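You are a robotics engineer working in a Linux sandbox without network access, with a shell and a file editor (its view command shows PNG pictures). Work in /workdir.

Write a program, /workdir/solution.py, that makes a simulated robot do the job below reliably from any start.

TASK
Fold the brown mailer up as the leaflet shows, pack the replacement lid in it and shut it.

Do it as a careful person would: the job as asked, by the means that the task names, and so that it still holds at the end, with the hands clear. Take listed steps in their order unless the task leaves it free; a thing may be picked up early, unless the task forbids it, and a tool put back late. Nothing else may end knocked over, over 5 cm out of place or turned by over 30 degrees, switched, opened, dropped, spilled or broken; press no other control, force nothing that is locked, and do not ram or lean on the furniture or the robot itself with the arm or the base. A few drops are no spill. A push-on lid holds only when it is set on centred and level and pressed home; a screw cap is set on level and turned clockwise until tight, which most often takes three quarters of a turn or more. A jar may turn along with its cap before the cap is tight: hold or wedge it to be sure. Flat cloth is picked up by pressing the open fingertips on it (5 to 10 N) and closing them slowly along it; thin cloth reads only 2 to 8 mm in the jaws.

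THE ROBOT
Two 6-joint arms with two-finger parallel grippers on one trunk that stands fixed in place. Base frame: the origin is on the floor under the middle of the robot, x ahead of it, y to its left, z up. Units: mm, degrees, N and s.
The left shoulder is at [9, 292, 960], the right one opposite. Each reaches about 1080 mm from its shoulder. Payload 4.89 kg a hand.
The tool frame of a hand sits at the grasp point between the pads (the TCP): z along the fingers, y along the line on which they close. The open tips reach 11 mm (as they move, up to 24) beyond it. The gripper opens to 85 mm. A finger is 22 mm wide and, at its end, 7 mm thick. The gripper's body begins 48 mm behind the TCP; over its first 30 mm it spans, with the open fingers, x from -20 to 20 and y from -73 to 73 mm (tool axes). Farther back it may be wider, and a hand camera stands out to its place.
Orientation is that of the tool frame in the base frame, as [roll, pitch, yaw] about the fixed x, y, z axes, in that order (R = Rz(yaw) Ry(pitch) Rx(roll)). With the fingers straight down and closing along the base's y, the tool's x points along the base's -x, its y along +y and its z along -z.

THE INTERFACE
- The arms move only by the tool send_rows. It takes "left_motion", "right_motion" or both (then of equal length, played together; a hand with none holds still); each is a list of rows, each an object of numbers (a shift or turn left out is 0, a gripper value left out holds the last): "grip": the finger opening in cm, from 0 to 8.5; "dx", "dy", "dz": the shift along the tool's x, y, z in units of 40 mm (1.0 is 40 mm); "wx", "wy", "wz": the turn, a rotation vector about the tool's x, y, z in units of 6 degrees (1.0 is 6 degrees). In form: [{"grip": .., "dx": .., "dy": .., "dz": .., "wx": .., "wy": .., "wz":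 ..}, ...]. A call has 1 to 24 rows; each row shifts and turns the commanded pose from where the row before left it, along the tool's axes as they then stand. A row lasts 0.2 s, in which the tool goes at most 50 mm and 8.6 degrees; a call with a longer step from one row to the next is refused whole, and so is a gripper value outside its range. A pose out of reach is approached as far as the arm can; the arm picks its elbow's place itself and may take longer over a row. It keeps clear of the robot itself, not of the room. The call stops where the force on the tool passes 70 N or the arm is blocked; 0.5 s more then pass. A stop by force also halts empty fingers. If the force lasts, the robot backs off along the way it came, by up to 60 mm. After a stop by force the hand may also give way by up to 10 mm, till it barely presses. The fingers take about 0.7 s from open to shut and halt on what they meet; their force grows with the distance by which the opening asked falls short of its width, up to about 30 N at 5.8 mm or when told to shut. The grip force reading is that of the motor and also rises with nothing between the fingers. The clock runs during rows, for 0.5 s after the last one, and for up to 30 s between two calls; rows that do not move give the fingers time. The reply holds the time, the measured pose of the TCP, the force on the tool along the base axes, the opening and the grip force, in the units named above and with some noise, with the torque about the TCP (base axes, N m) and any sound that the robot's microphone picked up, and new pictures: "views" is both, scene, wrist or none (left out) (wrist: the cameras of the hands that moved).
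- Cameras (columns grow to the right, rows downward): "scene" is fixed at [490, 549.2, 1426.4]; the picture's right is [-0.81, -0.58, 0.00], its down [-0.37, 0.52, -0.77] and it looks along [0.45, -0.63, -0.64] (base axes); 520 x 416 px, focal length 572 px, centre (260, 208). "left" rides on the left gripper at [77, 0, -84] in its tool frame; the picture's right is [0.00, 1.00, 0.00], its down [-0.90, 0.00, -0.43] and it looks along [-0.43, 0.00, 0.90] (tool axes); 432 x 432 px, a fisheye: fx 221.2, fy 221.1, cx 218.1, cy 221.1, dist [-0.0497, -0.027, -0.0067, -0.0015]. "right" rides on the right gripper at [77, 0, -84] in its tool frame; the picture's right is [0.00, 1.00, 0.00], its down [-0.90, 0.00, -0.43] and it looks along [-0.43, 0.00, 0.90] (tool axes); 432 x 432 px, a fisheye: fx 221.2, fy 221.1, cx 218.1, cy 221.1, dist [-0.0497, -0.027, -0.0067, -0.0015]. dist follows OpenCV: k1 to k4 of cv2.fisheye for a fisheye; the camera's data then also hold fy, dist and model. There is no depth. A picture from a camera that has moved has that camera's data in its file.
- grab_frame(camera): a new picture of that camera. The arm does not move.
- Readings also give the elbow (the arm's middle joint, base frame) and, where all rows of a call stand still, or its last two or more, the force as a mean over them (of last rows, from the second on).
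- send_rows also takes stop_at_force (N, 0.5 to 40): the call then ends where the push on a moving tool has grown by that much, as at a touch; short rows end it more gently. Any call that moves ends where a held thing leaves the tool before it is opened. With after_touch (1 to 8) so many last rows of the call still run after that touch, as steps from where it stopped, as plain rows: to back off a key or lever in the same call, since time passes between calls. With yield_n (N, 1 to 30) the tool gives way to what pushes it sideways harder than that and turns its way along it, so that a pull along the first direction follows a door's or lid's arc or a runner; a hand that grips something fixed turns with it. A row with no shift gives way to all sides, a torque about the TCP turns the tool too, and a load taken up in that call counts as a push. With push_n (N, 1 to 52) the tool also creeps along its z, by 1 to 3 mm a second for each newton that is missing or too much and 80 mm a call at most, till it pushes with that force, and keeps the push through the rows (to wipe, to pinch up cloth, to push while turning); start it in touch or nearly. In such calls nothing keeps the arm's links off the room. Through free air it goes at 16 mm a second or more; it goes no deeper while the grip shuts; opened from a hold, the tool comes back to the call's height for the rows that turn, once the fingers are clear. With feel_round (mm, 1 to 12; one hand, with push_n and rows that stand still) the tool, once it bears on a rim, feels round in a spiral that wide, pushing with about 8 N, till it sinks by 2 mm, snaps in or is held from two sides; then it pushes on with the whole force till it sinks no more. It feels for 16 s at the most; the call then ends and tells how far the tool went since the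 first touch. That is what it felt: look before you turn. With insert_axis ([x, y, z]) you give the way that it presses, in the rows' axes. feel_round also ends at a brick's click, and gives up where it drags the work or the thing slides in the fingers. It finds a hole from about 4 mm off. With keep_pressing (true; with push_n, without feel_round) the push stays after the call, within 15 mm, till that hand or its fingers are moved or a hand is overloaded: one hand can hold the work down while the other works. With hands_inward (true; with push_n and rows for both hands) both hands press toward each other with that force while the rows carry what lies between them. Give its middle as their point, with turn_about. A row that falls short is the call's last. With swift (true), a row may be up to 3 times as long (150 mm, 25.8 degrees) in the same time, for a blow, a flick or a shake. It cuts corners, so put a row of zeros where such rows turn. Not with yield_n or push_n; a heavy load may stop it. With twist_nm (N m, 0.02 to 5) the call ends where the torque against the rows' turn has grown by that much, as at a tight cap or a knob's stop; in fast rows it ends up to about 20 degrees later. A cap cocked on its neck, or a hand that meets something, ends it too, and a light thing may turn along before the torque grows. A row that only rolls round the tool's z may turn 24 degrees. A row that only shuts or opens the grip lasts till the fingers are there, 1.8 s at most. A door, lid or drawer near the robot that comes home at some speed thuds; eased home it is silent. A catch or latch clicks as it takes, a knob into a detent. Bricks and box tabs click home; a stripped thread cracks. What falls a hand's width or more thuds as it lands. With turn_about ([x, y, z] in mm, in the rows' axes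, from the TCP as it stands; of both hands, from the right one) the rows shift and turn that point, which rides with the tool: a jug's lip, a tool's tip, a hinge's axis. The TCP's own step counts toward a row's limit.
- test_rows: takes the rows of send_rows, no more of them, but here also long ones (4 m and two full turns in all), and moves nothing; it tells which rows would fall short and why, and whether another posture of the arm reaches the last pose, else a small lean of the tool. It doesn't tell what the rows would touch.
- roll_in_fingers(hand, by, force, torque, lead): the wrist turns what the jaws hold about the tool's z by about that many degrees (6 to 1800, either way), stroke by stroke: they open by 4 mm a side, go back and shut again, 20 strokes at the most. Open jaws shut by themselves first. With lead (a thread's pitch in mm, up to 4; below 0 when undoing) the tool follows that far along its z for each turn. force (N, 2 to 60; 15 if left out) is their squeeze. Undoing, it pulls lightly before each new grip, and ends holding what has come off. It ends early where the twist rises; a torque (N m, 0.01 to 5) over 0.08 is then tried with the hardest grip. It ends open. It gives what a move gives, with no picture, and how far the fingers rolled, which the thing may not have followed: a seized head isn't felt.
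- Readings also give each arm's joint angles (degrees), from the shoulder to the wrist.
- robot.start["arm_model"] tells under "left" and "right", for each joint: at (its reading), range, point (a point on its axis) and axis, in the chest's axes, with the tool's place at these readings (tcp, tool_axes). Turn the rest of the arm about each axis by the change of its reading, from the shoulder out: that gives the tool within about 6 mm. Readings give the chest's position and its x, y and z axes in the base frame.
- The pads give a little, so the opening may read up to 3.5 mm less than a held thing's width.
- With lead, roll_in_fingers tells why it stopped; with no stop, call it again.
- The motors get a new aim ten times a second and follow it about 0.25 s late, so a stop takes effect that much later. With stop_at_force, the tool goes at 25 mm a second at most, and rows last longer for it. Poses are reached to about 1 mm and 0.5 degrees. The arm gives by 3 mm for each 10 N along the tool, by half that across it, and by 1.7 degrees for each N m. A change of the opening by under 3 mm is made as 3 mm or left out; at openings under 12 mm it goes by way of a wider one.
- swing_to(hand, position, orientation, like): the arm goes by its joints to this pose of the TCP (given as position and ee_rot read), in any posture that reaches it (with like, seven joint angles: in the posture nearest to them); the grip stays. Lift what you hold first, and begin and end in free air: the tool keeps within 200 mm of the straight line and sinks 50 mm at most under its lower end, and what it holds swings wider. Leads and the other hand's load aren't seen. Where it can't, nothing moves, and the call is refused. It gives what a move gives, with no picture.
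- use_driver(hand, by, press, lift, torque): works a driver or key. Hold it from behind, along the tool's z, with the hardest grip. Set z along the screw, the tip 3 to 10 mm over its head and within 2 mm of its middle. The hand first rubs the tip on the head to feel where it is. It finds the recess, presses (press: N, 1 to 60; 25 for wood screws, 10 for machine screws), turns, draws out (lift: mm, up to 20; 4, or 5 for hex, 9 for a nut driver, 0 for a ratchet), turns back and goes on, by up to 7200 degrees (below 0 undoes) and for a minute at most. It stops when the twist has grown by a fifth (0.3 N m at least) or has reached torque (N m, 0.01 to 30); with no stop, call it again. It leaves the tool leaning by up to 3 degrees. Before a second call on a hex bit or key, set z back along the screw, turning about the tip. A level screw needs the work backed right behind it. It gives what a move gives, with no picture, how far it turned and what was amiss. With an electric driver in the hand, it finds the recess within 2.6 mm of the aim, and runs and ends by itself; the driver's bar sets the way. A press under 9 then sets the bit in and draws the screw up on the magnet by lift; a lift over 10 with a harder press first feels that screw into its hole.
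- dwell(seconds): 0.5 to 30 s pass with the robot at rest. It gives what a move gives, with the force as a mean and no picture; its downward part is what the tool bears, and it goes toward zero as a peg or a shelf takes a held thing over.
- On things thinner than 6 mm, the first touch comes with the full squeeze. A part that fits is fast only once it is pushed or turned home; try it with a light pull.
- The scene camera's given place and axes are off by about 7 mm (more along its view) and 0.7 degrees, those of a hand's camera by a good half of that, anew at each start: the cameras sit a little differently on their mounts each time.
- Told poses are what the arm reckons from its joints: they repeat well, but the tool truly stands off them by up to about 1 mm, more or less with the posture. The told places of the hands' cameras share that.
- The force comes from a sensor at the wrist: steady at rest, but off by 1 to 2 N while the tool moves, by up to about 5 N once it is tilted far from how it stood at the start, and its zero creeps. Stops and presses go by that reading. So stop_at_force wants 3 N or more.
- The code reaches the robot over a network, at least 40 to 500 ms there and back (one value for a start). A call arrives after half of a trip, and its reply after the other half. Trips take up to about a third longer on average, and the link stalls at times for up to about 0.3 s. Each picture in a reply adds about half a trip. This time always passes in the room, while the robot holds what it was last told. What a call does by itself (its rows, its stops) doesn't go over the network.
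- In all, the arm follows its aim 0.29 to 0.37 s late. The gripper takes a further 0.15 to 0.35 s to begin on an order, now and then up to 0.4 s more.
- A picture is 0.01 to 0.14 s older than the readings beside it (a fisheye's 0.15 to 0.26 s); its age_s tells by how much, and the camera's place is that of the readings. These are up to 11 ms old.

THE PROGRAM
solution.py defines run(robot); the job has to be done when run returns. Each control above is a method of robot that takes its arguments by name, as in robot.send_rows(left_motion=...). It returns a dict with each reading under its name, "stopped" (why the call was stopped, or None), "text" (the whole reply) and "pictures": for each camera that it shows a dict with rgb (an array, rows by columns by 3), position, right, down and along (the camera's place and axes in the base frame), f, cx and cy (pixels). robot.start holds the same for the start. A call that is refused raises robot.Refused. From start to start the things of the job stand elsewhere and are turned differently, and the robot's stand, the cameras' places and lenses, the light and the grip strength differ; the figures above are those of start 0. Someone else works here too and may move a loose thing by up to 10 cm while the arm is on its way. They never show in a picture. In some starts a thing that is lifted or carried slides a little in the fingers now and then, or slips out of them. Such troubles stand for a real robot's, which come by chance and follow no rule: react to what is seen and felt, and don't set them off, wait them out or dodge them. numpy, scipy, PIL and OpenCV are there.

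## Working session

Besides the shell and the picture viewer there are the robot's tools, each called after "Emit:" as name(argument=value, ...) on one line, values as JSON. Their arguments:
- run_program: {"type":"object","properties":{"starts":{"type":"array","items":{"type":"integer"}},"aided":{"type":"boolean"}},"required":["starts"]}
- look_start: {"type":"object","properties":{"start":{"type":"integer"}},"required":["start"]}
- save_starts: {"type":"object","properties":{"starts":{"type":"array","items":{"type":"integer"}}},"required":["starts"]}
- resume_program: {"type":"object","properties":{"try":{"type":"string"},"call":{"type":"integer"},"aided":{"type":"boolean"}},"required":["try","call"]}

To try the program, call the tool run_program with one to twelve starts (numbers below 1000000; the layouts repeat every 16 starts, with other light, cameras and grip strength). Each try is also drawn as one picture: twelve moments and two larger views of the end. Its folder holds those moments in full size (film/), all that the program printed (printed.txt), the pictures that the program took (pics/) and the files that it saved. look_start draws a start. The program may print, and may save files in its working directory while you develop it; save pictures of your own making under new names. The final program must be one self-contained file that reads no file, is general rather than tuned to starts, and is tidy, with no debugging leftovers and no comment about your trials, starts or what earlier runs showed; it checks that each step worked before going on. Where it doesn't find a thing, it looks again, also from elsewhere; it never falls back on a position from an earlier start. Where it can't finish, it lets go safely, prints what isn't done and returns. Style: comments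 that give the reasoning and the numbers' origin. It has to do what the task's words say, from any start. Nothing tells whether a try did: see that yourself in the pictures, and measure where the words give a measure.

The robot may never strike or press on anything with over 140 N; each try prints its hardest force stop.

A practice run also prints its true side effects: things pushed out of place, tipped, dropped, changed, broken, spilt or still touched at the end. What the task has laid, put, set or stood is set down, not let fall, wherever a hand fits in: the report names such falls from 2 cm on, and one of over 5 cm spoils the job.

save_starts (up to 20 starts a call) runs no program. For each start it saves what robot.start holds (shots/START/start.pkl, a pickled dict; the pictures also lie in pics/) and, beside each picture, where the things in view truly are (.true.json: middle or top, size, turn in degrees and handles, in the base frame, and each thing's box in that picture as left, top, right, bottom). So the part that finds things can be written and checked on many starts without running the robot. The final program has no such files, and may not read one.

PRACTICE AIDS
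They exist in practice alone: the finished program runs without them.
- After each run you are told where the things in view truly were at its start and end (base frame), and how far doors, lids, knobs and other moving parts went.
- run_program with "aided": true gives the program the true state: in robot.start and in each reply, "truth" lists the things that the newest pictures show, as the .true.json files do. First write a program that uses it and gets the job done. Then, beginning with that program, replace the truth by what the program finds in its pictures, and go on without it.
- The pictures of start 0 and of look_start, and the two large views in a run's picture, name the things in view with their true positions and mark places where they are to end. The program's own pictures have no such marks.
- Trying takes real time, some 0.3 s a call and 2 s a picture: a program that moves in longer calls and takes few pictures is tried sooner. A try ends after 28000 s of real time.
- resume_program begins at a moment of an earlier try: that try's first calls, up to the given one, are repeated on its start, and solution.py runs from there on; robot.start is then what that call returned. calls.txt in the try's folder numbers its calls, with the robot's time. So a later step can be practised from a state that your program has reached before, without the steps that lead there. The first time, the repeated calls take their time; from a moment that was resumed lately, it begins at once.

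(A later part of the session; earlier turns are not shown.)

```bash
cd /workdir && cat src/d_job.py
```

```text
# ---------------------------------------------------------------- the job

BENCH_DEPTH = 35.0  # the base's middle lies this far behind the table's edge, so that 22 mm of the side walls overhang
SHUTTING_DEPTH = 36.0  # for packing and shutting the box is slid this much further in, wholly onto the table
ITEM_WIDTH = 59.0


class Job:
    def __init__(self, robot):
        self.robot, self.readings, self.box = robot, dict(robot.start), Frame()
        self.hands = {-1: Hand(self, 'left'), 1: Hand(self, 'right')}
        self.m = -1  # the side of the arm that is nearer to the work
        self.bench = self.item = self.gap_to_clutter = None
        self.table_end = np.inf  # from the bench, on the far arm's side
        self.aims, self.folds, self.views, self.clicks, self.to_do = {}, {}, [], 0, []
        self.mounts = {camera: np.zeros(6) for camera in ('scene', 'left', 'right')}

    def note(self, reply):
        self.clicks += sum(line.count('click') for line in reply.get('text', '').splitlines() if line.startswith('heard'))
        self.readings.update(reply)
        return reply

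    def mark(self, what):
        pass

    @property
    def near(self):
        return self.hands[self.m]

    @property
    def far(self):
        return self.hands[-self.m]

    def arm_base(self, s):
        """The place of the arm's first, upright axis."""
        return vec(*self.robot.start['arm_model'][self.hands[s].name]['point'][0][:2], TABLE)

    def reach(self, s, point):
        return np.linalg.norm(np.asarray(point)[..., :2] - self.arm_base(s)[:2], axis=-1)

    def nearest_arm(self, point):
        return min(self.hands, key=lambda s: self.reach(s, point))

    def toward_arm(self, s, point):
        return unit((self.box.into(self.arm_base(s)) - point) * [1, 1, 0])

    def room(self, s, x):
        """How much nearer hand s may go from that bench x to the table's end, where a wall may stand.

        The gripper is 75 mm to either side; the far arm's forearm runs 180 mm further out than its hand.
        """
        return self.table_end + self.m * x - (80 if s == self.m else 190)

    def rest(self, s):
        """Takes a hand up and out of the other's way."""
        base = self.arm_base(s)
        way = turn(Z, -35 * s) @ unit(self.bench.origin - base) if s == self.m else turn(Z, 10 * s) @ self.bench.axes[:, 1]
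        place = self.box.into(base + 510 * way)
        self.hands[s].travel((place + 280 * Z, leaning(0, Y, self.toward_arm(s, place))))

    # ------------------------------------------------------------ looking

    def view(self, camera):
        picture = self.note(self.robot.grab_frame(camera=camera))['pictures'][camera]
        error = self.far.error if camera == self.far.name else 0
        return View(camera, {**picture, 'position': picture['position'] - error}, self.mounts[camera])

    def look(self, s, eye, target, side):
        """A picture from eye; the tool points along the line of sight, which keeps the fingers off the target."""
        hand, z = self.hands[s], unit(target - eye)
        x = unit(side - z * (side @ z))
        hand.travel((eye - 77 * x + (84 + tip_length(0)) * z, np.column_stack([x, np.cross(z, x), z]), 0))
        self.note(self.robot.dwell(seconds=0.5))  # a picture is up to 0.26 s older than its camera's place
        return self.view(hand.name)

    def look_down(self, s, point, height=350, turned=0):
        """From straight above a point, or as near to that as the arm gets with ease."""
        toward, far = self.toward_arm(s, point), self.reach(s, self.box.out(point))
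        eye, side = vec(*point[:2], height) + toward * (far - np.clip(far, 360, 900 - 0.38 * height)), turn(Z, turned) @ toward
        lacking = max(-self.room(s, self.bench.into(self.box.out(eye - 77 * side))[0]), 0)
        eye += lacking * self.m * self.bench.axes[:, 0] @ self.box.axes
        return self.look(s, eye, eye - Z, side)

    def look_at_box(self, from_behind):
        """Slanting pictures from above the box's left and right; only from behind does a lid that is just ajar show."""
        views = [self.look(self.m, vec(x * self.m, 0, 372), vec(0, 10, 60), -Y) for x in (-130, 170)]
        if from_behind:
            views.append(self.look(self.m, vec(self.m * 40, 160, 235), vec(self.m * 40, 90, 0), self.m * X))
        return views

    def survey(self):
        """Finds the blank and the table's edge, and shares out the arms' roles."""
        views = [View(*named) for named in self.robot.start['pictures'].items()]
        for rise, turned in ((100, 0), (0, 60), (0, -120), (0, 60)):
            box, score = search_blank(views, (500, 0), 1100)
            edge = table_edge(views, box.out([*MIDDLE, 0])) if score > 0.8 else None
            if edge:
                break
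            for hand in self.hands.values():
                hand.travel((hand.tip + rise * Z, turn(Z, turned) @ hand.axes))
            views = [self.view(camera) for camera in self.mounts]
        else:
            raise Trouble('the blank was not found on the table')
        self.box = box
        self.m = 1 if edge.into(self.arm_base(1) - self.arm_base(-1) + edge.origin)[1] > 100 else -1
        self.choose_bench(edge)
        self.rest(-self.m)
        views = [self.look_down(self.m, vec(*MIDDLE, 0), *how) for how in ((400, 0), (300, -80), (260, 80))]
        box, score = search_blank(views[-1:], self.box.origin, 400)
        fit = Fit(views, box, calibrate=True)
        self.mark(f'survey {score:.2f} {fit.match:.2f} {fit.mount}')
        if fit.match > 0.6:
            self.mounts[self.near.name] = fit.mount
        self.find_flat_blank()
        views = [View(view.name, view.picture, self.mounts[view.name]) for view in views]
        self.gap_to_clutter = clutter_map(views, self.box, self.bench)
        self.table_end = table_end(views, self.bench, -self.m)
        self.mark(f'survey end {self.table_end}')

    def match_arms(self):
        """Each arm reckons its place 1 to 3 mm wrong; the far one learns the difference from its own view of the blank."""
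        self.find_box({})
        s, target = -self.m, vec(0, 20, 0)
        toward = self.toward_arm(s, target)
        aside = toward * np.clip(self.reach(s, self.box.origin) - 740, 0, 200)
        fit = Fit([self.look(s, target + aside + height * Z, target, turn(Z, turned) @ toward)
                   for height, turned in ((330, 0), (300, -70), (260, 70))], self.box, calibrate=True)
        self.mark(f'survey far {fit.match:.2f} {fit.box.origin - self.box.origin} {fit.mount}')
        if fit.match > 0.6 and np.linalg.norm(fit.box.origin - self.box.origin) < 7:
            self.far.error, self.mounts[self.far.name] = fit.box.origin - self.box.origin, fit.mount
            self.far.sync()
        self.rest(s)

    def find_box(self, aims):
        """Measures the box's pose and folds; True if these have come to aims, {fold: (angle, tolerance)}."""
        known = {**self.aims, **aims}
        doubts = {name: tolerance / 2 for name, (_, tolerance) in known.items()}
        # The step may have worked in part, or not at all.
        guesses = [{name: share * angle + (1 - share) * self.aims.get(name, [0])[0] for name, (angle, _) in known.items()}
                   for share in ((1, 0.65, 0.3, 0) if aims else (1,))]
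        for enough in (0.75, 0.7, 0.6):
            self.views = self.look_at_box(from_behind=known.get('lid', [0])[0] > 80)
            fits = [Fit(self.views, self.box, folds, doubts) for folds in guesses]
            self.fits = fits  # DEV
            fit = max(fits, key=lambda f: f.match + 0.03 * (f is fits[0]))
            if fit.match > enough:
                self.box, self.folds = fit.box, fit.folds
                self.rest(self.m)
                return all(abs(fit.folds[name] - angle) < tolerance for name, (angle, tolerance) in aims.items())
            self.mark(f'trouble lost {fit.match:.2f}')
            fits = [Fit(self.views, search_box(self.views, self.box, folds), folds, doubts) for folds in guesses[::3]]
            self.box = max(fits + [fit], key=lambda f: f.match).box
        raise Trouble('the box is not seen as it should be')

    def choose_bench(self, edge):
        """The working place: at the table's edge, well between the arms, some 530 mm from the nearer one's axis."""
        (x, y, _), far = edge.into(self.arm_base(self.m)), edge.into(self.arm_base(-self.m))
        aside = np.clip(np.sqrt(max(530 ** 2 - (BENCH_DEPTH - y) ** 2, 0)), 175, abs(far[0] - x) - 175)
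        self.bench = edge.moved(x - self.m * aside, BENCH_DEPTH)

    def find_flat_blank(self):
        """Measures the blank and, in the same picture, the table's edge."""
        for height, turned in ((350, 0), (350, 0), (420, 60), (420, -60)):
            view = self.look_down(self.m, vec(*MIDDLE, 0), height, turned)
            box, score = search_blank([view], self.box.origin, 400)
            fit = Fit([view], box)
            self.mark(f'flat {score:.2f} {fit.match:.2f}')
            if fit.match > 0.7:
                self.box = fit.box
                edge = table_edge([view], self.box.out([*MIDDLE, 0]))
                if edge and abs(wrap(edge.yaw - self.bench.yaw)) < 3:
                    self.choose_bench(edge)
                return
            box, score = search_blank([view, self.view('scene')], (500, 0), 1100)
            if score > 0.8:
                self.box = box
        raise Trouble('the blank was lost from sight')

    def find_item(self):
        """Finds the replacement lid anywhere along the table; gives the arm that has then measured it from close by."""
        def possible(points):
            x, y, _ = np.moveaxis(self.bench.into(points), -1, 0)
            on_table = (y > -BENCH_DEPTH - 10) & (-self.m * x < self.table_end + 30)
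            return on_table & np.all([np.linalg.norm(points - decoy, axis=-1) > 50 for decoy in decoys], 0)

        views = [self.view(camera) for camera in self.mounts]
        for x, turned in ((-200, 0), (250, 0), (-550, 60), (0, 60), (None, None)):
            decoys = []
            while len(decoys) < 3:
                self.item, score = max((search_item(view, self.box.origin, 900, 4, possible) for view in views),
                                       key=lambda found: found[1])
                self.mark(f'item {score:.2f}')
                if score < 1.2:
                    break
                s = self.nearest_arm(self.item.origin)
                if self.measure_item(s):
                    return s
                self.rest(s)
                decoys.append(self.item.origin)
            if x is not None:
                point = self.box.into(self.bench.out([self.m * max(x, -self.table_end), 120, 0]))
                s = self.nearest_arm(self.box.out(point))
                self.rest(-s)
                views = [self.look_down(s, point, 420, turned)]
                self.rest(s)
                views.append(self.view('scene'))
        raise Trouble('the replacement lid was not found')

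    def measure_item(self, s):
        """True if two close pictures agree on the lid's place; the fingers stay on the bench's side of it."""
        point, found = self.box.into(self.item.origin), []
        self.rest(-s)
        for turned in (80 * np.sign(self.bench.into(self.item.origin)[0]), 0):
            item, score = search_item(self.look_down(s, point, 340, turned), self.item.origin, 200, 2)
            self.mark(f'item close {score:.2f}')
            if score < 1.3:
                return False
            found.append(item)
        self.item = item.moved(*item.into(found[0].origin)[:2] / 2)
        return np.linalg.norm(found[0].origin - item.origin) < 20

    # ------------------------------------------------------------ bringing the blank to the table's edge

    def box_on_bench(self):
        return vec(*self.bench.into(self.box.origin)[:2], wrap(self.box.yaw - self.bench.yaw))

    def place_blank(self):
        """Pushes the blank by its edges until it lies at the bench frame."""
        bases = {s: self.bench.into(self.arm_base(s))[:2] for s in self.hands}
        item, slack, useless = self.bench.into(self.item.origin)[:2], 1.0, np.zeros(len(PUSHES), bool)
        for _ in range(22):
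            pose = self.box_on_bench()
            self.mark(f'push from {pose}')
            if abs(pose[0]) < 14 and abs(pose[1]) + 2.4 * abs(pose[2]) < 5.5:
                return
            # The blank keeps its distance from other things, or at least comes no nearer to them.
            item_room = min(65.0, gap_to_blank(pose, item) - 3)
            clutter_room = min(25.0, self.gap_to_clutter(carried(pose, RIM)).min())

            def fingers(start):
                return carried(start, PUSH_POINTS), carried(chained(start, PUSH_STEPS[:, 1]), PUSH_POINTS)

            def reaches(s, start):
                ends = np.array(fingers(start))
                far = np.linalg.norm(ends - bases[s], axis=-1)
                return ((far > 340) & (far < 900) & (self.room(s, ends[..., 0]) > 0)).all(0)

            def allowed(start):
                poses, (first, last) = chained(start, PUSH_STEPS), fingers(start)
                fine = self.gap_to_clutter(carried(poses[..., None, :], RIM)).min(-1) >= clutter_room
                fine &= carried(poses, MIDDLE)[..., 1] > 60 - BENCH_DEPTH  # well short of tipping off the table
                fine &= gap_to_blank(poses, item) > item_room
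                # A fingertip that works below the table top must not meet the table's edge.
                on_or_off = (first[:, 1] > 15 - BENCH_DEPTH) | (np.maximum(first, last)[:, 1] < -30 - BENCH_DEPTH)
                free = (np.linalg.norm(first - item, axis=-1) > 80) & (self.gap_to_clutter(first) > 50)
                return fine.all(-1) & on_or_off & free & ~useless & (reaches(1, start) | reaches(-1, start))

            i = plan_push(pose, allowed)
            if i is None:
                break
            (edge, skew, length), before = PUSHES[i], self.box
            if reaches(self.m, pose)[i]:
                self.push_blank(self.m, edge, skew, length + slack)
            else:
                self.rest(self.m)
                self.push_blank(-self.m, edge, skew, length + slack)
                self.rest(-self.m)
            self.box = self.box.moved(*PUSH_STEPS[i, 1])
            self.find_flat_blank()
            gone = (before.into(self.box.out([*edge[:2], 0]))[:2] - edge[:2]) @ heading(edge[2])
            if length < 10:  # what a short push fell short by is added to the next
                slack = np.clip(slack + 0.6 * (length - gone), 0, 5)
            else:  # an edge at which a push came to nothing is left alone until another has moved the blank
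                useless = (useless | (PUSH_POINTS == edge[:2]).all(1)) & (gone < 0.3 * length)
        raise Trouble('the blank could not be slid to the edge of the table')

    def push_blank(self, s, edge, skew, length):
        hand, point, inward = self.hands[s], vec(*edge[:2], 0.4), vec(*heading(edge[2]), 0)
< truncated lines 281-627 >
...         if width < 12:
                    break
                tip, R, _ = pad(1, 96.5, z, 0, width - 2)
                hand.work([(tip, R, max(width - 6, 0))] * 4, 3, 2)
            self.mark('tabs over')
            hand.work([pad(-1, 87, 20, -2, 24), pad(-1, 87, 29, -2, 24)], 2)
            if self.clicks < 2:  # the inner pad alone wipes down the wall, and so draws the tabs into their slots
                hand.bear(side * X, 12, 16)
                hand.shift(-19 * Z, 2)
            self.mark('tabs in')
            hand.work([pad(-1, 80, 12, 0, 24), pad(-1, 78, 80, 0, 24)], 12)
            R = leaning(-6, side * X, -Y)
            for y in (0, -28, 28):
                hand.travel((vec(side * 86, y, 82), R, 0), (vec(side * 86, y, 70), R))
                hand.feel(-14 * Z, 3)
                hand.bear(-Z, 18, 14)
                self.mark(f'pressed {self.clicks}')
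                hand.shift(25 * Z)
                if self.clicks != 1:
                    break
            hand.travel(waiting)
            if self.clicks >= 2:
                break
        else:
            raise Trouble('the tabs of a side wall did not click home')
        if second:
            self.let_go_wall(-s)
        else:
            self.let_go_base(-s)
        self.rest(s)

    def fold_wing(self, side):
        """One finger sweeps the wing round, the other comes behind the lid, and the jaws squeeze the two together."""
        s = self.worker(side)
        hand, (Q, t) = self.hands[s], placed('lid', {'back': 89, 'lid': -6})

        def pose(angle, behind=None, out=0):
            """The front pad's leading corner is 40 mm out on the wing, 52 mm above the lid's crease."""
            lean = np.radians(np.interp(angle, [20, 110], [25, 47]))  # the palm has to pass the lid's edge
            along = -vec(side * np.sin(lean), np.cos(lean), 0)  # in the flat blank's axes
            inward = vec(-side * np.cos(lean), np.sin(lean), 0)
            R = Q @ np.column_stack([inward, np.cross(along, inward), along])
            x, z = turn(Z, angle)[:2, :2] @ [40, -CARD / 2] + [WING_X + out, CARD / 2]
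            width = 54 if behind is None else z + behind
            return Q @ (vec(side * x, LID_Y + 52, z - width / 2) - 11 * inward) + t, R, width

        waiting = vec(side * 200, 80, 250), leaning(15, side * X, -side * X), 54
        hand.travel(waiting)
        self.steady_base(-s, -side * 12)
        start = pose(-45)
        hand.travel((start[0] + vec(side * 40, 0, 70), *start[1:]), start)
        hand.work([pose(a) for a in steps(-45, 45, 10)], 6)
        self.mark('wing half')
        hand.work([pose(a) for a in steps(45, 92, 10)], 6)
        self.mark('wing square')
        squeeze = [pose(*p) for p in ((100, 6), (112, 2), (125, 1), (138, 0), (150, 0), (161, 0))]
        hand.work(squeeze, 4)
        self.note(self.robot.dwell(seconds=9))
        self.mark('wing held')
        hand.work([pose(125, 3), pose(100, 8), pose(75), pose(60, out=30)], 8)
        self.mark('wing done')
        hand.travel(waiting)
        self.let_go_base(-s)
        self.rest(s)

    def fold_flap(self):
        """Pinches the flap from above and folds it; the lid leans back meanwhile, as the hand cannot turn that far."""
        m, hand = self.m, self.near

        def pose(lid, flap, width, above=24):
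            Q, t = placed('flap', {'back': 89, 'lid': lid, 'flap': flap})
            R = Q @ np.column_stack([m * X, np.cross(-Y, m * X), -Y])
            return Q @ vec(m * 40, FLAP_Y + above, CARD / 2) + t, R, width

        waiting = pose(-6, 3, 60, 95)
        hand.travel(waiting)
        self.grip_wall(-m, -m)
        hand.travel(pose(-6, self.folds['flap'], 60, 95), pose(-6, self.folds['flap'], 60))
        hand.work([pose(-6, 3, 0)] * 2)
        if not 1 < hand.read('gripper_width') < 5:
            raise Trouble('the flap is not between the fingers')
        self.mark('flap pinched')
        hand.work([pose(-6 - 60 * k, 3 + 113 * k, 0) for k in steps(0, 1, 0.08)], 6)
        self.note(self.robot.dwell(seconds=9))
        self.mark('flap held')
        hand.work([pose(-66 + 74 * k, 116 - 70 * k, 0) for k in steps(0, 1, 0.08)], 6)
        self.note(self.robot.dwell(seconds=8))  # just past upright, the lid forgets that it was bent back
        self.mark('flap eased')
        hand.work([pose(-2, 54, 0), pose(-2, 54, 40), pose(-2, 54, 40, 80)], 10)
        self.mark('flap done')
        hand.travel(waiting)
        inward = SHUTTING_DEPTH - self.box_on_bench()[1]
        self.far.work([(self.far.tip + inward * Y, self.far.axes)] * 2, 4)
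        self.box = self.box.moved(0, inward)
        self.let_go_wall(-m)
        self.rest(m)

    def packed(self):
        return min(item_in_box(view, self.box) for view in self.views) > 0.5

    def pack_item(self):
        R = leaning(17, -Y, -Y)  # leaning, the hand passes under the flap
        for _ in range(6):
            if self.packed():
                return
            s = self.find_item()
            hand, side = self.hands[s], np.sign(self.box.into(self.item.origin)[0])
            if s != self.m:  # leaning inward keeps the far arm's forearm off the wall
                ways = -60, -75, -45, -90, -30, -105
            elif side != s:  # leaning outward lifts the wrist of an arm that reaches across the box over the flap
                ways = 30, 15, 45, 0, 60, -15
            else:
                ways = 0, 15, -15, 30, -30, -45
            held = self.take_item(s, 17, [turn(Z, -self.m * a) @ -Y for a in ways])
            if held is not None:
                # It is carried low, and over the table all the way; it comes in from the side, in front of the wing.
                (x, y, z), place = hand.tip, vec(0, -1, CARD) - R @ held
                rise, passing = (14, R) if side == s else (23, leaning(0, Y, -Y))
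                way = [(vec(x, y, z + rise), hand.axes), (vec(side * np.clip(abs(x), 200, 300), y, z + rise), passing),
                       (vec(side * 170, -40, z + rise), passing)]
                way += [(place + by, R) for by in ((side * 165, -43, 76), (0, -43, 76), (0, -12, 74), (0, -5, 45), (0, 0, 14))]
                self.carry_item(s, way, ITEM_WIDTH + 14)
                hand.work([(hand.tip + vec(0, -60, 130), hand.axes)], 25)
            self.rest(s)
            self.find_box({})
            self.mark(f'item in box {[item_in_box(view, self.box) for view in self.views]}')
        raise Trouble('the replacement lid could not be put in the box')

    def lid_pose(self, ajar, flap, on_flap=0.0):
        """The point of the outer face that far along the flap from its crease, with the lid ajar by that angle."""
        return on_panel('flap', {'back': 90, 'lid': 90 - ajar, 'flap': flap}, 0, FLAP_Y + on_flap, 0)

    def lower_lid(self):
        """Brings the lid down with the flap outside, so that it stays half shut.

        The fingertips bear on the flap next to its crease, so steeply that the box neither slides nor tips.
        """
        hand, R = self.near, leaning(0, Y, -Y)

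        def pose(ajar):
            """The tips' front edge is on the flap; when that has come level, they cover the ridge."""
            edge, ridge = self.lid_pose(ajar, 62, 12.5), self.lid_pose(ajar, 0)
            return vec(0, min(edge[1] + 10, ridge[1] + (-2 if ajar < 62 else 9)), max(edge[2], ridge[2] + 1)), R

        first = pose(104)[0]
        hand.travel((first + 100 * Z, R, 0), (first + 15 * Z, R))
        hand.work([pose(a) for a in steps(104, 60, 5)], 5)
        self.mark('lid 60')
        hand.work([pose(a) for a in steps(60, 14, 5)], 5)
        self.note(self.robot.dwell(seconds=9))
        self.mark('lid 14')
        hand.work([pose(a) for a in steps(14, 55, 8)], 6)
        hand.shift(60 * Z, 20)
        self.mark('lid lowered')

    def tuck_flap(self):
        """One hand backs the box; the edge of the other's front pad curls the flap in over the front wall."""
        m, back, front = self.m, self.near, self.far
        R = leaning(18, vec(m * 0.82, 0.57, 0), m * X)  # leaning aside keeps its elbow off the other wrist
        points = finger_points(0) @ R.T
        stop = vec(0, BACK_Y - 1, 46) - min(points[points[:, 2] < 14], key=lambda p: p[1])
        around = [(stop + vec(m * 30, 30, 160), R), (stop + 20 * Y + 20 * Z, R), (stop + 8 * Y, R), (stop, R)]
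        back.travel(*around)
        self.mark('backed')
        R = leaning(25, -Y, -Y)

        def pose(ajar, flap):
            return self.lid_pose(ajar, flap, 35) + 10 * R[:, 0], R

        def on_lid(ajar):
            return on_panel('lid', {'back': 90, 'lid': 90 - ajar}, 0, FLAP_Y - 8, 0) - 10 * R[:, 0], R

        aside = vec(-m * 150, -110, 190), R, 36
        front.travel(aside)
        if self.folds['lid'] < 70:
            first = pose(52, 55)
            front.travel((first[0] + vec(-m * 90, -20, 10), R), first)
            front.work([pose(*p) for p in ((42, 64), (35, 70), (32, 77), (31, 86), (32, 97), (34, 109), (35, 116), (28, 116), (24, 113))], 3)
            front.work([(front.tip + vec(0, -14, 3), R), (front.tip + vec(0, -14, 58), R)], 8)
        front.work([on_lid(32)], 8)
        self.mark('tucked')
        front.work([on_lid(a) for a in steps(32, 5, 5)], 4)
        self.mark('nearly shut')
        front.feel(-18 * Z, 4)
        self.mark(f'touch {front.true_tip - on_lid(0)[0]}')
        front.bear(-Z, 6, 10)
        self.note(self.robot.dwell(seconds=9))
        self.mark(f'pressed {front.true_tip - on_lid(0)[0]}')
        front.shift(15 * Z, 3)
        self.mark('released')
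        front.work([(front.tip + vec(0, -20, 60), R), aside], 30)
        self.rest(-m)
        back.travel(*around[::-1])
        self.rest(m)

    # ------------------------------------------------------------ the whole

    def plan(self):
        """The leaflet's steps: (what, method, arguments, {fold: (angle that it should leave, tolerance)})."""
        m = self.m

        def sides(part, angle, tolerance, which=(-1, 1)):
            return {(part, s): (angle, tolerance) for s in which}

        def ears(s, wall):
            return {**sides('front ear', 89, 25, [s]), **sides('back ear', 89, 25, [s]), 'front': wall, 'back': wall}

        def rolled(s):
            return {('outer', s): (90, 5), ('top', s): (95, 8), ('inner', s): (85, 8), 'front': (89.5, 4), 'back': (89.5, 4)}

        return [
            ('raising the back wall', self.raise_back, [],
             {'back': (88, 12), 'lid': (-9, 16), 'flap': (3, 20), **sides('back ear', -22, 25)}),
            ('raising the front wall', self.raise_front, [], {'front': (88, 12), **sides('front ear', -22, 25)}),
            ('folding the first ears in', self.fold_ears, [-m, False], ears(-m, (81, 16))),
            ('folding the other ears in', self.fold_ears, [m, True], ears(m, (89, 8))),
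            *[('raising a side wall', self.raise_side, [s], sides('outer', 46, 14, [s])) for s in (m, -m)],
            *[('rolling a side wall in', self.roll_side, [s, s == m], rolled(s)) for s in (-m, m)],
            *[('folding a wing', self.fold_wing, [s], sides('wing', 95, 16, [s])) for s in (-m, m)],
            ('folding the tuck flap', self.fold_flap, [], {'lid': (-5, 16), 'flap': (54, 16)}),
            ('packing the replacement lid', self.pack_item, [], {}),
            ('lowering the lid', self.lower_lid, [], {'lid': (45, 14), 'flap': (66, 20)}),
            ('tucking the flap in', self.tuck_flap, [], {'lid': (91, 6), 'flap': (88, 20)}),
        ]

    def back_off(self):
        """Lets go of the card and draws both hands back along their fingers."""
        for hand in self.hands.values():
            width = float(hand.read('gripper_width'))
            if width > hand.opening + 1:
                hand.grip(min(width + 20, 85))
        for s, hand in self.hands.items():
            hand.sync()
            if hand.tip[2] < 200:
                hand.follow([(hand.tip - 140 * hand.axes[:, 2], hand.axes)], 10)
            if self.bench:
                self.rest(s)

    def prepare(self):
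        """Brings the blank to the bench, and the replacement lid out of its way."""
        self.park_item()
        self.place_blank()
        if self.park_item():
            self.place_blank()

    def reseat_box(self):
        """Puts a box that has strayed back on the bench: the flat blank by pushes, later on by its front wall."""
        depth = SHUTTING_DEPTH * (self.aims.get('flap', [0])[0] > 30)
        for _ in range(3):
            x, y, yaw = self.box_on_bench() - [0, depth, 0]
            if abs(x) < 35 and abs(y) + 2.4 * abs(yaw) < (40 if ('outer', -self.m) in self.aims else 18):
                return
            self.mark(f'trouble strayed {x:.0f} {y:.0f} {yaw:.0f}')
            if max(self.folds.get('back', 0), self.folds.get('flap', 0)) < 10:
                self.prepare()
            elif 'front' in self.aims and not self.packed():
                hand, R = self.near, leaning(0, Y, self.m * X)
                tip = on_panel('front', self.folds, self.m * 30, FRONT_Y - 24)
                hand.travel((tip + 150 * Z, R, 40), (tip + 50 * Z, R))
                if not hand.feel(-50 * Z, 4):
                    hand.work([(tip, R, 0)] * 2)
                    self.box = self.bench.moved(0, depth)
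                    hand.work([(tip, R)] * 2, 5, 2)
                hand.work([(hand.tip, R, 40), (hand.tip + 150 * Z, R)], 20)
            else:
                return
            self.find_box({})

    def carry_out(self, what, step, how, aims):
        """Does a step, and does it again unless the pictures then show its folds at their aims."""
        for _ in range(3):
            try:
                self.reseat_box()
                step(*how)
                done = self.find_box(aims)
            except Trouble as trouble:
                print(f'While {what}: {trouble}.')
                self.mark(f'trouble {trouble}')
                self.back_off()
                # Ears and the packing do not show in the box's outline, so they are done again in any case.
                done = self.find_box(aims) and step not in (self.fold_ears, self.pack_item)
            self.done(what, aims, done)  # DEV
            if done:
                return self.aims.update(aims)
        raise Trouble('it failed three times')

    def finish(self):
        self.to_do = ['bringing the blank to the edge of the table'] + [what for what, *_ in self.plan()]
        self.survey()
        self.prepare()
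        self.match_arms()
        for step in self.plan():
            del self.to_do[0]
            self.carry_out(*step)


def run(robot):
    job = Job(robot)
    try:
        job.finish()
    except (Trouble, robot.Refused) as trouble:
        print(f'Stopped, as {trouble}.  Not done: {"; ".join(job.to_do)}.')
        try:
            job.back_off()
        except (Trouble, robot.Refused) as trouble:
            print(f'The hands may not be clear: {trouble}.')
```

```bash
cd /workdir && sed -n 278,460p src/d_job.py
```

```text
    def push_blank(self, s, edge, skew, length):
        hand, point, inward = self.hands[s], vec(*edge[:2], 0.4), vec(*heading(edge[2]), 0)
        if self.bench.into(self.box.out(point))[1] < -BENCH_DEPTH:
            point[2] = -7  # overhanging card droops
        # One of the shut fingers' four flat sides faces the edge: the one that leaves the camera toward the arm.
        k = max(range(4), key=lambda k: turn(Z, 90 * k) @ inward @ self.toward_arm(s, point))
        R = leaning(0, Y, turn(Z, 90 * k) @ inward)
        tip = point - inward * (6.5 if k % 2 else 11)
        start = tip - 9 * inward
        hand.travel((start + 110 * Z, R, 0), (start + 48 * Z, R))
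        if hand.feel(-48 * Z, 3) and hand.true_tip[2] > start[2] + 1.4:
            hand.shift(110 * Z, 30)  # it has come down on the blank, which is not where it was
            return
        way = [(tip, R)]
        for n in steps(0, length, 12)[1:]:
            step = slide(edge, skew, n)
            way.append((np.append(carried(step, tip), tip[2]), turn(Z, step[2]) @ R))
        hand.work(way, 8, 3)
        end, R = way[-1]
        clear = end - 5 * turn(Z, step[2]) @ inward
        hand.work([(clear, R), (clear + 110 * Z, R)], 30)

    # ------------------------------------------------------------ the replacement lid

    def take_item(self, s, lean, ways):
        """Takes the lid by its round wall, with the hand leant toward the first of ways that the lever does not block.

        Gives the middle of its outline in the tool's axes, or None.
        """
        hand, middle = self.hands[s], self.box.into(self.item.origin)
        lever = turn(Z, self.item.yaw - self.box.yaw) @ -X
        way = next(w for w in ways if abs(w @ lever) > 0.6)  # it blocks 74 degrees of them
        R = leaning(lean, way, way)
        tip = middle + (3 + 11 * np.sin(np.radians(lean))) * Z - way * 8 * np.tan(np.radians(lean))
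        hand.travel((vec(*tip[:2], 220), R, 85), (tip + 45 * Z, R))
        if not hand.feel(-45 * Z, 4) or hand.true_tip[2] < tip[2] + 3:
            hand.work([(tip, R, ITEM_WIDTH - 7)] * 6)
            self.mark(f'item gripped {hand.read("gripper_width")}')
            if self.holds_item(s):
                return R.T @ (middle + 5 * lever - tip)
        self.release_item(s)
        return None

    def holds_item(self, s):
        return abs(self.hands[s].read('gripper_width') - ITEM_WIDTH + 1) < 3.5

    def release_item(self, s, opening=85):
        hand = self.hands[s]
        hand.work([(hand.tip, hand.axes, opening)] * 4)
        hand.sync()
        hand.shift(-90 * hand.axes[:, 2], 25)

    def carry_item(self, s, way, opening=85):
        """Carries the lid along way, which ends just above its place, and sets it down, unless it slips out."""
        hand = self.hands[s]
        hand.follow(way, 15, 5, carrying=True)
        if self.holds_item(s):
            hand.feel(-(hand.tip[2] + 2) * Z, 3)
        self.mark(f'item carried {self.holds_item(s)}')
        self.release_item(s, opening)

    def park_item(self):
        """Sets the lid aside if it lies where the blank has to go; True if it had to."""
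        for tries in range(5):
            s = self.find_item()
            hand, item = self.hands[s], self.bench.into(self.item.origin)[:2]
            if depth_in_blank(item) < 0 and gap_to_blank(np.zeros(3), item) > 100:
                self.rest(s)
                return tries > 0
            ahead = self.toward_arm(s, self.box.into(self.item.origin))
            held = self.take_item(s, 0, [turn(Z, self.m * a) @ ahead for a in (0, -15, 15, -30, 30, 45)])
            if held is not None:
                x = self.box_on_bench()[0]
                side = -np.sign(x) if abs(x) > 50 else np.sign(item[0])  # away from where the blank comes
                tip = self.box.into(self.bench.out([side * 218, 283, 0])) - hand.axes @ held
                self.carry_item(s, [(p + 14 * Z, hand.axes) for p in (hand.tip, tip)])
            self.rest(s)
            self.find_flat_blank()
        raise Trouble('the replacement lid could not be set aside')

    # ------------------------------------------------------------ folding

    def hold_base(self, s, x, y, R, force=32):
        """Sets the shut fingers on the base panel and keeps it pressed to the table."""
        hand = self.hands[s]
        tip = vec(x, y, CARD - (finger_points(0) @ R.T)[:, 2].min())
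        hand.travel((tip + 8 * Z - 110 * R[:, 2], R, 0), (tip + 8 * Z, R))
        if not hand.feel(-16 * Z, 4):
            raise Trouble('the base panel was not felt')
        hand.press(force)

    def let_go_base(self, s):
        hand = self.hands[s]
        hand.shift(-22 * hand.pressing_way(), 5)
        hand.sync()
        hand.shift(-110 * hand.axes[:, 2], 30)
        self.rest(s)

    def sweep(self, s, name, way, back_to):
        """Folds a panel along the poses of way, holds it while the crease sets and eases it back."""
        if self.hands[s].follow(way, stop_at_force=9):  # a crease alone resists with 3 N at most
            raise Trouble(f'the {name} jammed')
        self.note(self.robot.dwell(seconds=9))
        self.mark(f'{name} held')
        self.hands[s].work(way[:back_to:-1], 15)

    def overfold(self, s, name, R, x, y, first, last):
        """Folds the front or back wall far past upright, so that it springs back to upright.

        From 135 degrees on the ears bear on the side walls and have to be bent back.  That takes some 20 N,
        under which the arm gives, so the last part goes by the measured pose.
        """
        hand, angles = self.hands[s], steps(first, last, 6)
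        way = [(pushing(name, {name: a}, R, x, y), R) for a in angles]
        hand.work(way)
        down = placed(name, {name: last})[0] @ Z
        for _ in range(6):
            missing = min((way[-1][0] - hand.true_tip) @ down, 0.4 * (30 + hand.force @ down))
            hand.work([(hand.tip + 0.7 * missing * down, R)] * 8, 3)
        self.mark(f'{name} held {hand.true_tip} {way[-1][0]}')
        return [pose for pose, a in zip(way, angles) if a > 72][::-1]

    def pinch_flap(self, x):
        """Gets the flap, which lies flat on the table, upright between the fingers; False if it slipped away."""
        hand, R = self.near, leaning(7, Y, self.m * X)  # at 7 degrees the inner finger clears the card
        crease, outward = vec(x, FLAP_Y, 0), R[:, 1] * np.sign(R[1, 1])

        def arc(start, angle, rise):
            """The flap's edge sticks to the pad, so the hand has to go round the crease with it."""
            arm = vec(0, FLAP_END - FLAP_Y, 0) if rise else start + hand.opening / 2 * outward - crease
            arm = turn(X, rise) @ arm
            hand.work([(start + turn(X, a) @ arm - arm, R) for a in steps(0, angle, 5)], 2)

        # First the very tip, riding on the table, lifts the edge and leaves the flap ajar.
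        start = vec(x, FLAP_END + 7, 8) - 15 * outward
        hand.travel((start + 100 * Z, R, 30), (start, R))
        if not hand.feel(-14 * Z, 4):
            raise Trouble('the table was not felt')
        hand.shift(-0.3 * Z)
        if hand.bear(-Y, 9, 22):
            self.mark('edge')
            arc(hand.tip, 55, 0)
            self.note(self.robot.dwell(seconds=3))
            self.mark('flap lifted')
        # Then the middle of the pad takes it further, and shutting the fingers sets it upright.
        start = vec(x, FLAP_END + 8, 4) - 28 * outward
        hand.travel((vec(x, FLAP_END - 18, 52), R), (start + 55 * Z, R, 56), (start, R))
        if hand.bear(-Y, 3.5, 24):
            self.mark('edge 2')
            arc(hand.tip, 38, 20)
            self.mark('flap up')
            tip = crease + R[:, 2] / R[2, 2] * (hand.tip[2] - 3)
            hand.work([(tip, R, 30)] * 3 + [(tip, R, 0)] * 5)
            self.mark('flap gripped')
            if hand.read('gripper_width') > 1.5:
                return True
        hand.work([(hand.tip + 60 * Z, R, 30)], 10)
        return False

    def pull_up_back(self):
        """Swings the pinched flap over the back crease with a light pull, which keeps the lid in line."""
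        hand, hinge = self.near, vec(self.near.tip[0], BACK_Y, CARD / 2)
        held = (hand.tip[2] - CARD / 2) / -hand.axes[2, 2]
        radius, rest = hand.tip[1] + held * hand.axes[1, 2] - BACK_Y, hand.force * [0, 0, 1]

        def pose(angle):
            R = leaning(7 - angle / 8, Y, self.m * X)
            return hinge + radius * turn(X, angle) @ Y - held * R[:, 2], R

        for angle in range(0, 120, 15):
            pull = (rest - hand.force) @ turn(X, angle) @ Y
            radius += np.clip(0.5 * (3.5 - pull), -4, 1.2)
            hand.work([pose(angle + a) for a in (5, 10, 15)], 10)
        self.note(self.robot.dwell(seconds=7))
        self.mark(f'chain {pull:.1f} {radius:.1f}')
        hand.work([pose(a) for a in steps(115, 80, 10)], 15)
        hand.grip(40)
        hand.sync()
        hand.shift(45 * Z, 20)

    def raise_back(self):
        m, hand = self.m, self.near
```

```bash
cd /workdir && sed -n 460,630p src/d_job.py
```

```text
        m, hand = self.m, self.near
        way = unit(self.toward_arm(-m, 0 * Z) - Y)
        self.hold_base(-m, -m * 15, -5, leaning(55, way, way))
        if self.folds.get('back', 0) < 45:
            if not any(self.pinch_flap(x) for x in (0, 25, -25, 0)):
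                raise Trouble('the flap could not be lifted off the table')
            self.pull_up_back()
        self.mark('chain free')
        R = leaning(32, Y, m * X)
        hand.travel((vec(m * 60, 150, 265), leaning(0, Y, m * X), 0), (vec(m * 60, 235, 200), leaning(5, Y, m * X)),
                    (vec(m * 20, 215, 60), leaning(18, Y, m * X)), (vec(m * 20, 120, 35), R))
        back = self.overfold(m, 'back', R, m * 20, BACK_Y + 45, 60, 153)
        hand.work(back + [(vec(m * 20, 100, 50), R)], 15)
        self.mark('back done')
        hand.travel((vec(m * 60, 140, 60), R), (vec(m * 220, 130, 200), leaning(10, Y, m * X)))
        self.rest(m)
        self.let_go_base(-m)

    def raise_front(self):
        m, hand = self.m, self.far
        self.hold_base(m, m * 45, 24, leaning(30, vec(m, -0.6, 0), -Y))
        R, x, y = leaning(45, -Y, -Y), -m * 40, FRONT_Y - 45
        first = pushing('front', {}, R, x, y)
        hand.travel((first + vec(0, -45, 60), R, 0), (first + vec(0, -45, -3), R), (first + vec(0, 0, -3), R))
        back = self.overfold(-m, 'front', R, x, y, 0, 149)
        hand.work(back + [(back[-1][0] - 60 * R[:, 2], R)], 15)
        self.mark('front done')
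        self.rest(-m)
        self.let_go_base(m)

    def worker(self, side):
        """The hand that can lean out over that side: its own, unless that arm is at full stretch already."""
        return side if self.bench.into(self.arm_base(side))[1] > -700 else -side

    def steady_base(self, s, x):
        """Hand s holds the base down, from over the front wall."""
        self.hold_base(s, x, 27, leaning(42, -Y, -Y))

    def square_wall(self, s, name, R, x, y):
        """Folding the ears leaves their wall leaning out; pushes it back until the ears stand on the base."""
        hand = self.hands[s]
        start, end = (pushing(name, {name: angle}, R, x, y) for angle in (62, 104))
        hand.travel((start, R))
        if not hand.feel(end - start, 3.5):
            raise Trouble(f'the {name} wall was not felt')
        self.mark(f'{name} squared {hand.true_tip} {pushing(name, {name: 92}, R, x, y)}')
        hand.work([(start, R)], 6)

    def fold_ears(self, side, last):
        s = self.worker(side)
        hand, mirror = self.hands[s], vec(side, 1, 1)

        def axes(lean, toward, camera=-100):
            return leaning(lean, mirror * [*heading(toward), 0], mirror * [*heading(camera), 0])

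        def pose(x, y, z, *tilt):
            return vec(x, y, z) * mirror, axes(*tilt)

        def on_ear(wall, angle, *tilt):
            """The push starts low and far out: higher up it would tilt the wall in, and dig the ear into the side panel."""
            name, R = (f'{wall} ear', side), axes(*tilt)
            x, y = np.interp(angle, [45, 90], [131, 127]), np.interp(angle, [45, 90], [71, 78])
            folds = {wall: np.interp(angle, [90, 150], [89, 81]), name: angle}  # past 90 degrees it leans the wall out
            return pushing(name, folds, R, side * x, y if wall == 'back' else -y), R

        waiting = pose(160, -20, 270, 20, 0, -80)
        hand.travel((*waiting, 0))
        self.steady_base(-s, -side * (38 if side == self.m else 70))  # the far side's ears come first
        tilt = 15 if s == side == self.m else 28, 10, -63  # the near arm is folded up tightly on its own side
        hand.travel(pose(150, -60, 130, *tilt), pose(152, -95, 70, *tilt), pose(140, -106, 30, *tilt),
                    pose(118, -106, 20, *tilt))
        self.sweep(s, 'front ear', [on_ear('front', a, *tilt) for a in steps(-32, 154, 8)], 13)
        self.mark('front ear done')
        if last:
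            hand.travel(pose(118, -45, 85, *tilt), pose(85, -90, 80, *tilt))
            self.square_wall(s, 'front', axes(*tilt), side * 74, FRONT_Y - 44)
            hand.travel(pose(85, -90, 85, *tilt))
        # The hand's lean swings round with the back ear, and its narrow side faces the wing above it.
        camera = (0, -62) if s == side else (-170, -102)
        hand.travel(pose(140, -30, 100, 25, 0, -90), pose(168, 30, 90, 28, 0, camera[0]),
                    pose(160, 75, 50, 32, 10, camera[0]), pose(146, 104, 28, 36, 25, camera[0]),
                    pose(120, 104, 22, 42, 32, camera[0]))
        marks = -20, 10, 45, 85, 150
        self.sweep(s, 'back ear', [on_ear('back', a, np.interp(a, [60, 150], [42, 32]),
                                          np.interp(a, marks, [30, 18, -4, -25, -32]), np.interp(a, [50, 130], camera))
                                   for a in steps(-32, 154, 8)], 13)
        hand.work([pose(135, 15, 60, 30, -5, camera[1]), pose(150, -10, 120, 22, 0, -90)], 15)
        self.mark('back ear done')
        if last:
            around = [pose(215, 20, 130, 10, 0, -60), pose(215, 170, 110, 12, 60, -10), pose(150, 195, 50, 22, 85, 0),
                      pose(45, 165, 32, 28, 90, 0), pose(40, 112, 30, 42, 90, 0)]
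            hand.travel(*around)
            self.square_wall(s, 'back', around[-1][1], side * 40, BACK_Y + 35)
            hand.travel(*around[::-1])
        hand.travel(waiting)
        self.let_go_base(-s)
        self.rest(s)

    def raise_side(self, side):
        """Lifts an outer side wall by its front edge, where that overhangs the table."""
        way = vec(-0.3 * side, -1, 0) if side == self.m else -Y  # keeps the near wrist off its own shoulder
        hand, name, R = self.hands[side], ('outer', side), leaning(36, way, -Y)
        first = pushing(name, {}, R, side * 135, -57)
        waiting = first + vec(0, -10, 130), leaning(25, way, -Y)
        hand.travel((*waiting, 0))
        self.steady_base(-side, -side * 36)
        hand.travel((first + vec(0, -22, 30), R), (first + vec(0, -18, -3), R), (first - 3 * Z, R))
        self.sweep(side, 'side wall', [(pushing(name, {name: a}, R, side * 135, -57), R) for a in steps(0, 90, 6)], 5)
        hand.shift(-25 * Y, 15)
        self.mark('outer done')
        hand.travel(waiting)
        self.let_go_base(-side)
        self.rest(side)

    def grip_wall(self, s, side):
        """Hand s takes a finished side wall from above; the shutting jaws also draw the box square."""
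        hand, R = self.hands[s], leaning(30, -Y, -Y)
        tip = vec(side * 90, 8, 36)
        hand.travel((tip - 130 * R[:, 2], R, 40), (tip, R))
        hand.work([(tip, R, 0)] * 2)
        if not 6 < hand.read('gripper_width') < 13:
            raise Trouble('the side wall is not between the fingers')

    def let_go_wall(self, s):
        hand = self.hands[s]
        hand.work([(hand.tip, hand.axes, 40)])
        hand.sync()
        hand.shift(-130 * hand.axes[:, 2], 30)
        self.rest(s)

    def roll_side(self, side, second):
        """Rolls the inner wall over the ears and latches its tabs in the base."""
        s = self.worker(side)
        hand, mirror = self.hands[s], vec(side, 1, 1)

        def pad(at, x, z, lean, width):
            """The inner (at = -1) or outer (at = 1) pad's tip at x, z."""
            across = vec(np.cos(np.radians(lean)), 0, -np.sin(np.radians(lean)))
            return (vec(x, 0, z) - at * width / 2 * across) * mirror, leaning(lean, side * X, -Y), width

        def roll_over():
            """The inner finger gets under the slanting, straight wall, stands it up and lays its upper half level."""
            hand.travel(pad(-1, 222, 150, 10, 46), pad(-1, 222, 45, 10, 46))
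            hand.work([pad(-1, *p, 46) for p in ((180, 48, 12), (160, 75, 16), (140, 92, 22), (122, 100, 26), (101, 101, 30))])
            hand.work([pad(-1, x, z, 30, 46) for x, z in ((85, 101), (70, 95), (60, 82), (56, 66))], 5)

        def catch_again():
            """A wall that has sprung back is a hook: the outer pad stands it up under the inner finger."""
            hand.travel(pad(1, 185, 130, 20, 70), pad(1, 165, 25, 40, 70))
            hand.work([pad(1, 112, 25, 40, 70), pad(1, 101, 33, 38, 66), pad(1, 95.5, 40, 32, 52)], 5)

        waiting = pad(-1, 150, 270, 12, 46)
        hand.travel(waiting)
        if second:
            self.grip_wall(-s, -side)
        else:
            self.steady_base(-s, -side * 38)
        for entry in (roll_over, catch_again, catch_again):
            self.clicks = 0
            entry()
            self.mark('inner level')
            for z, lean, width in ((32, 25, 46), (24, 20, 42), (16, 13, 37), (12, 6, 32)):
                hand.work([pad(1, 95.5, z + 3, lean, width)] * 2 + [pad(1, 95.5, z, lean, width)], 3, 2)
            self.mark('inner down')
            # The tabs now meet the base.  Pinched right behind them they slide on, and prise the top strip up.
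            for z in np.arange(12, 19, 0.7):
                width = float(hand.read('gripper_width'))
                if width < 12:
                    break
                tip, R, _ = pad(1, 96.5, z, 0, width - 2)
                hand.work([(tip, R, max(width - 6, 0))] * 4, 3, 2)
```

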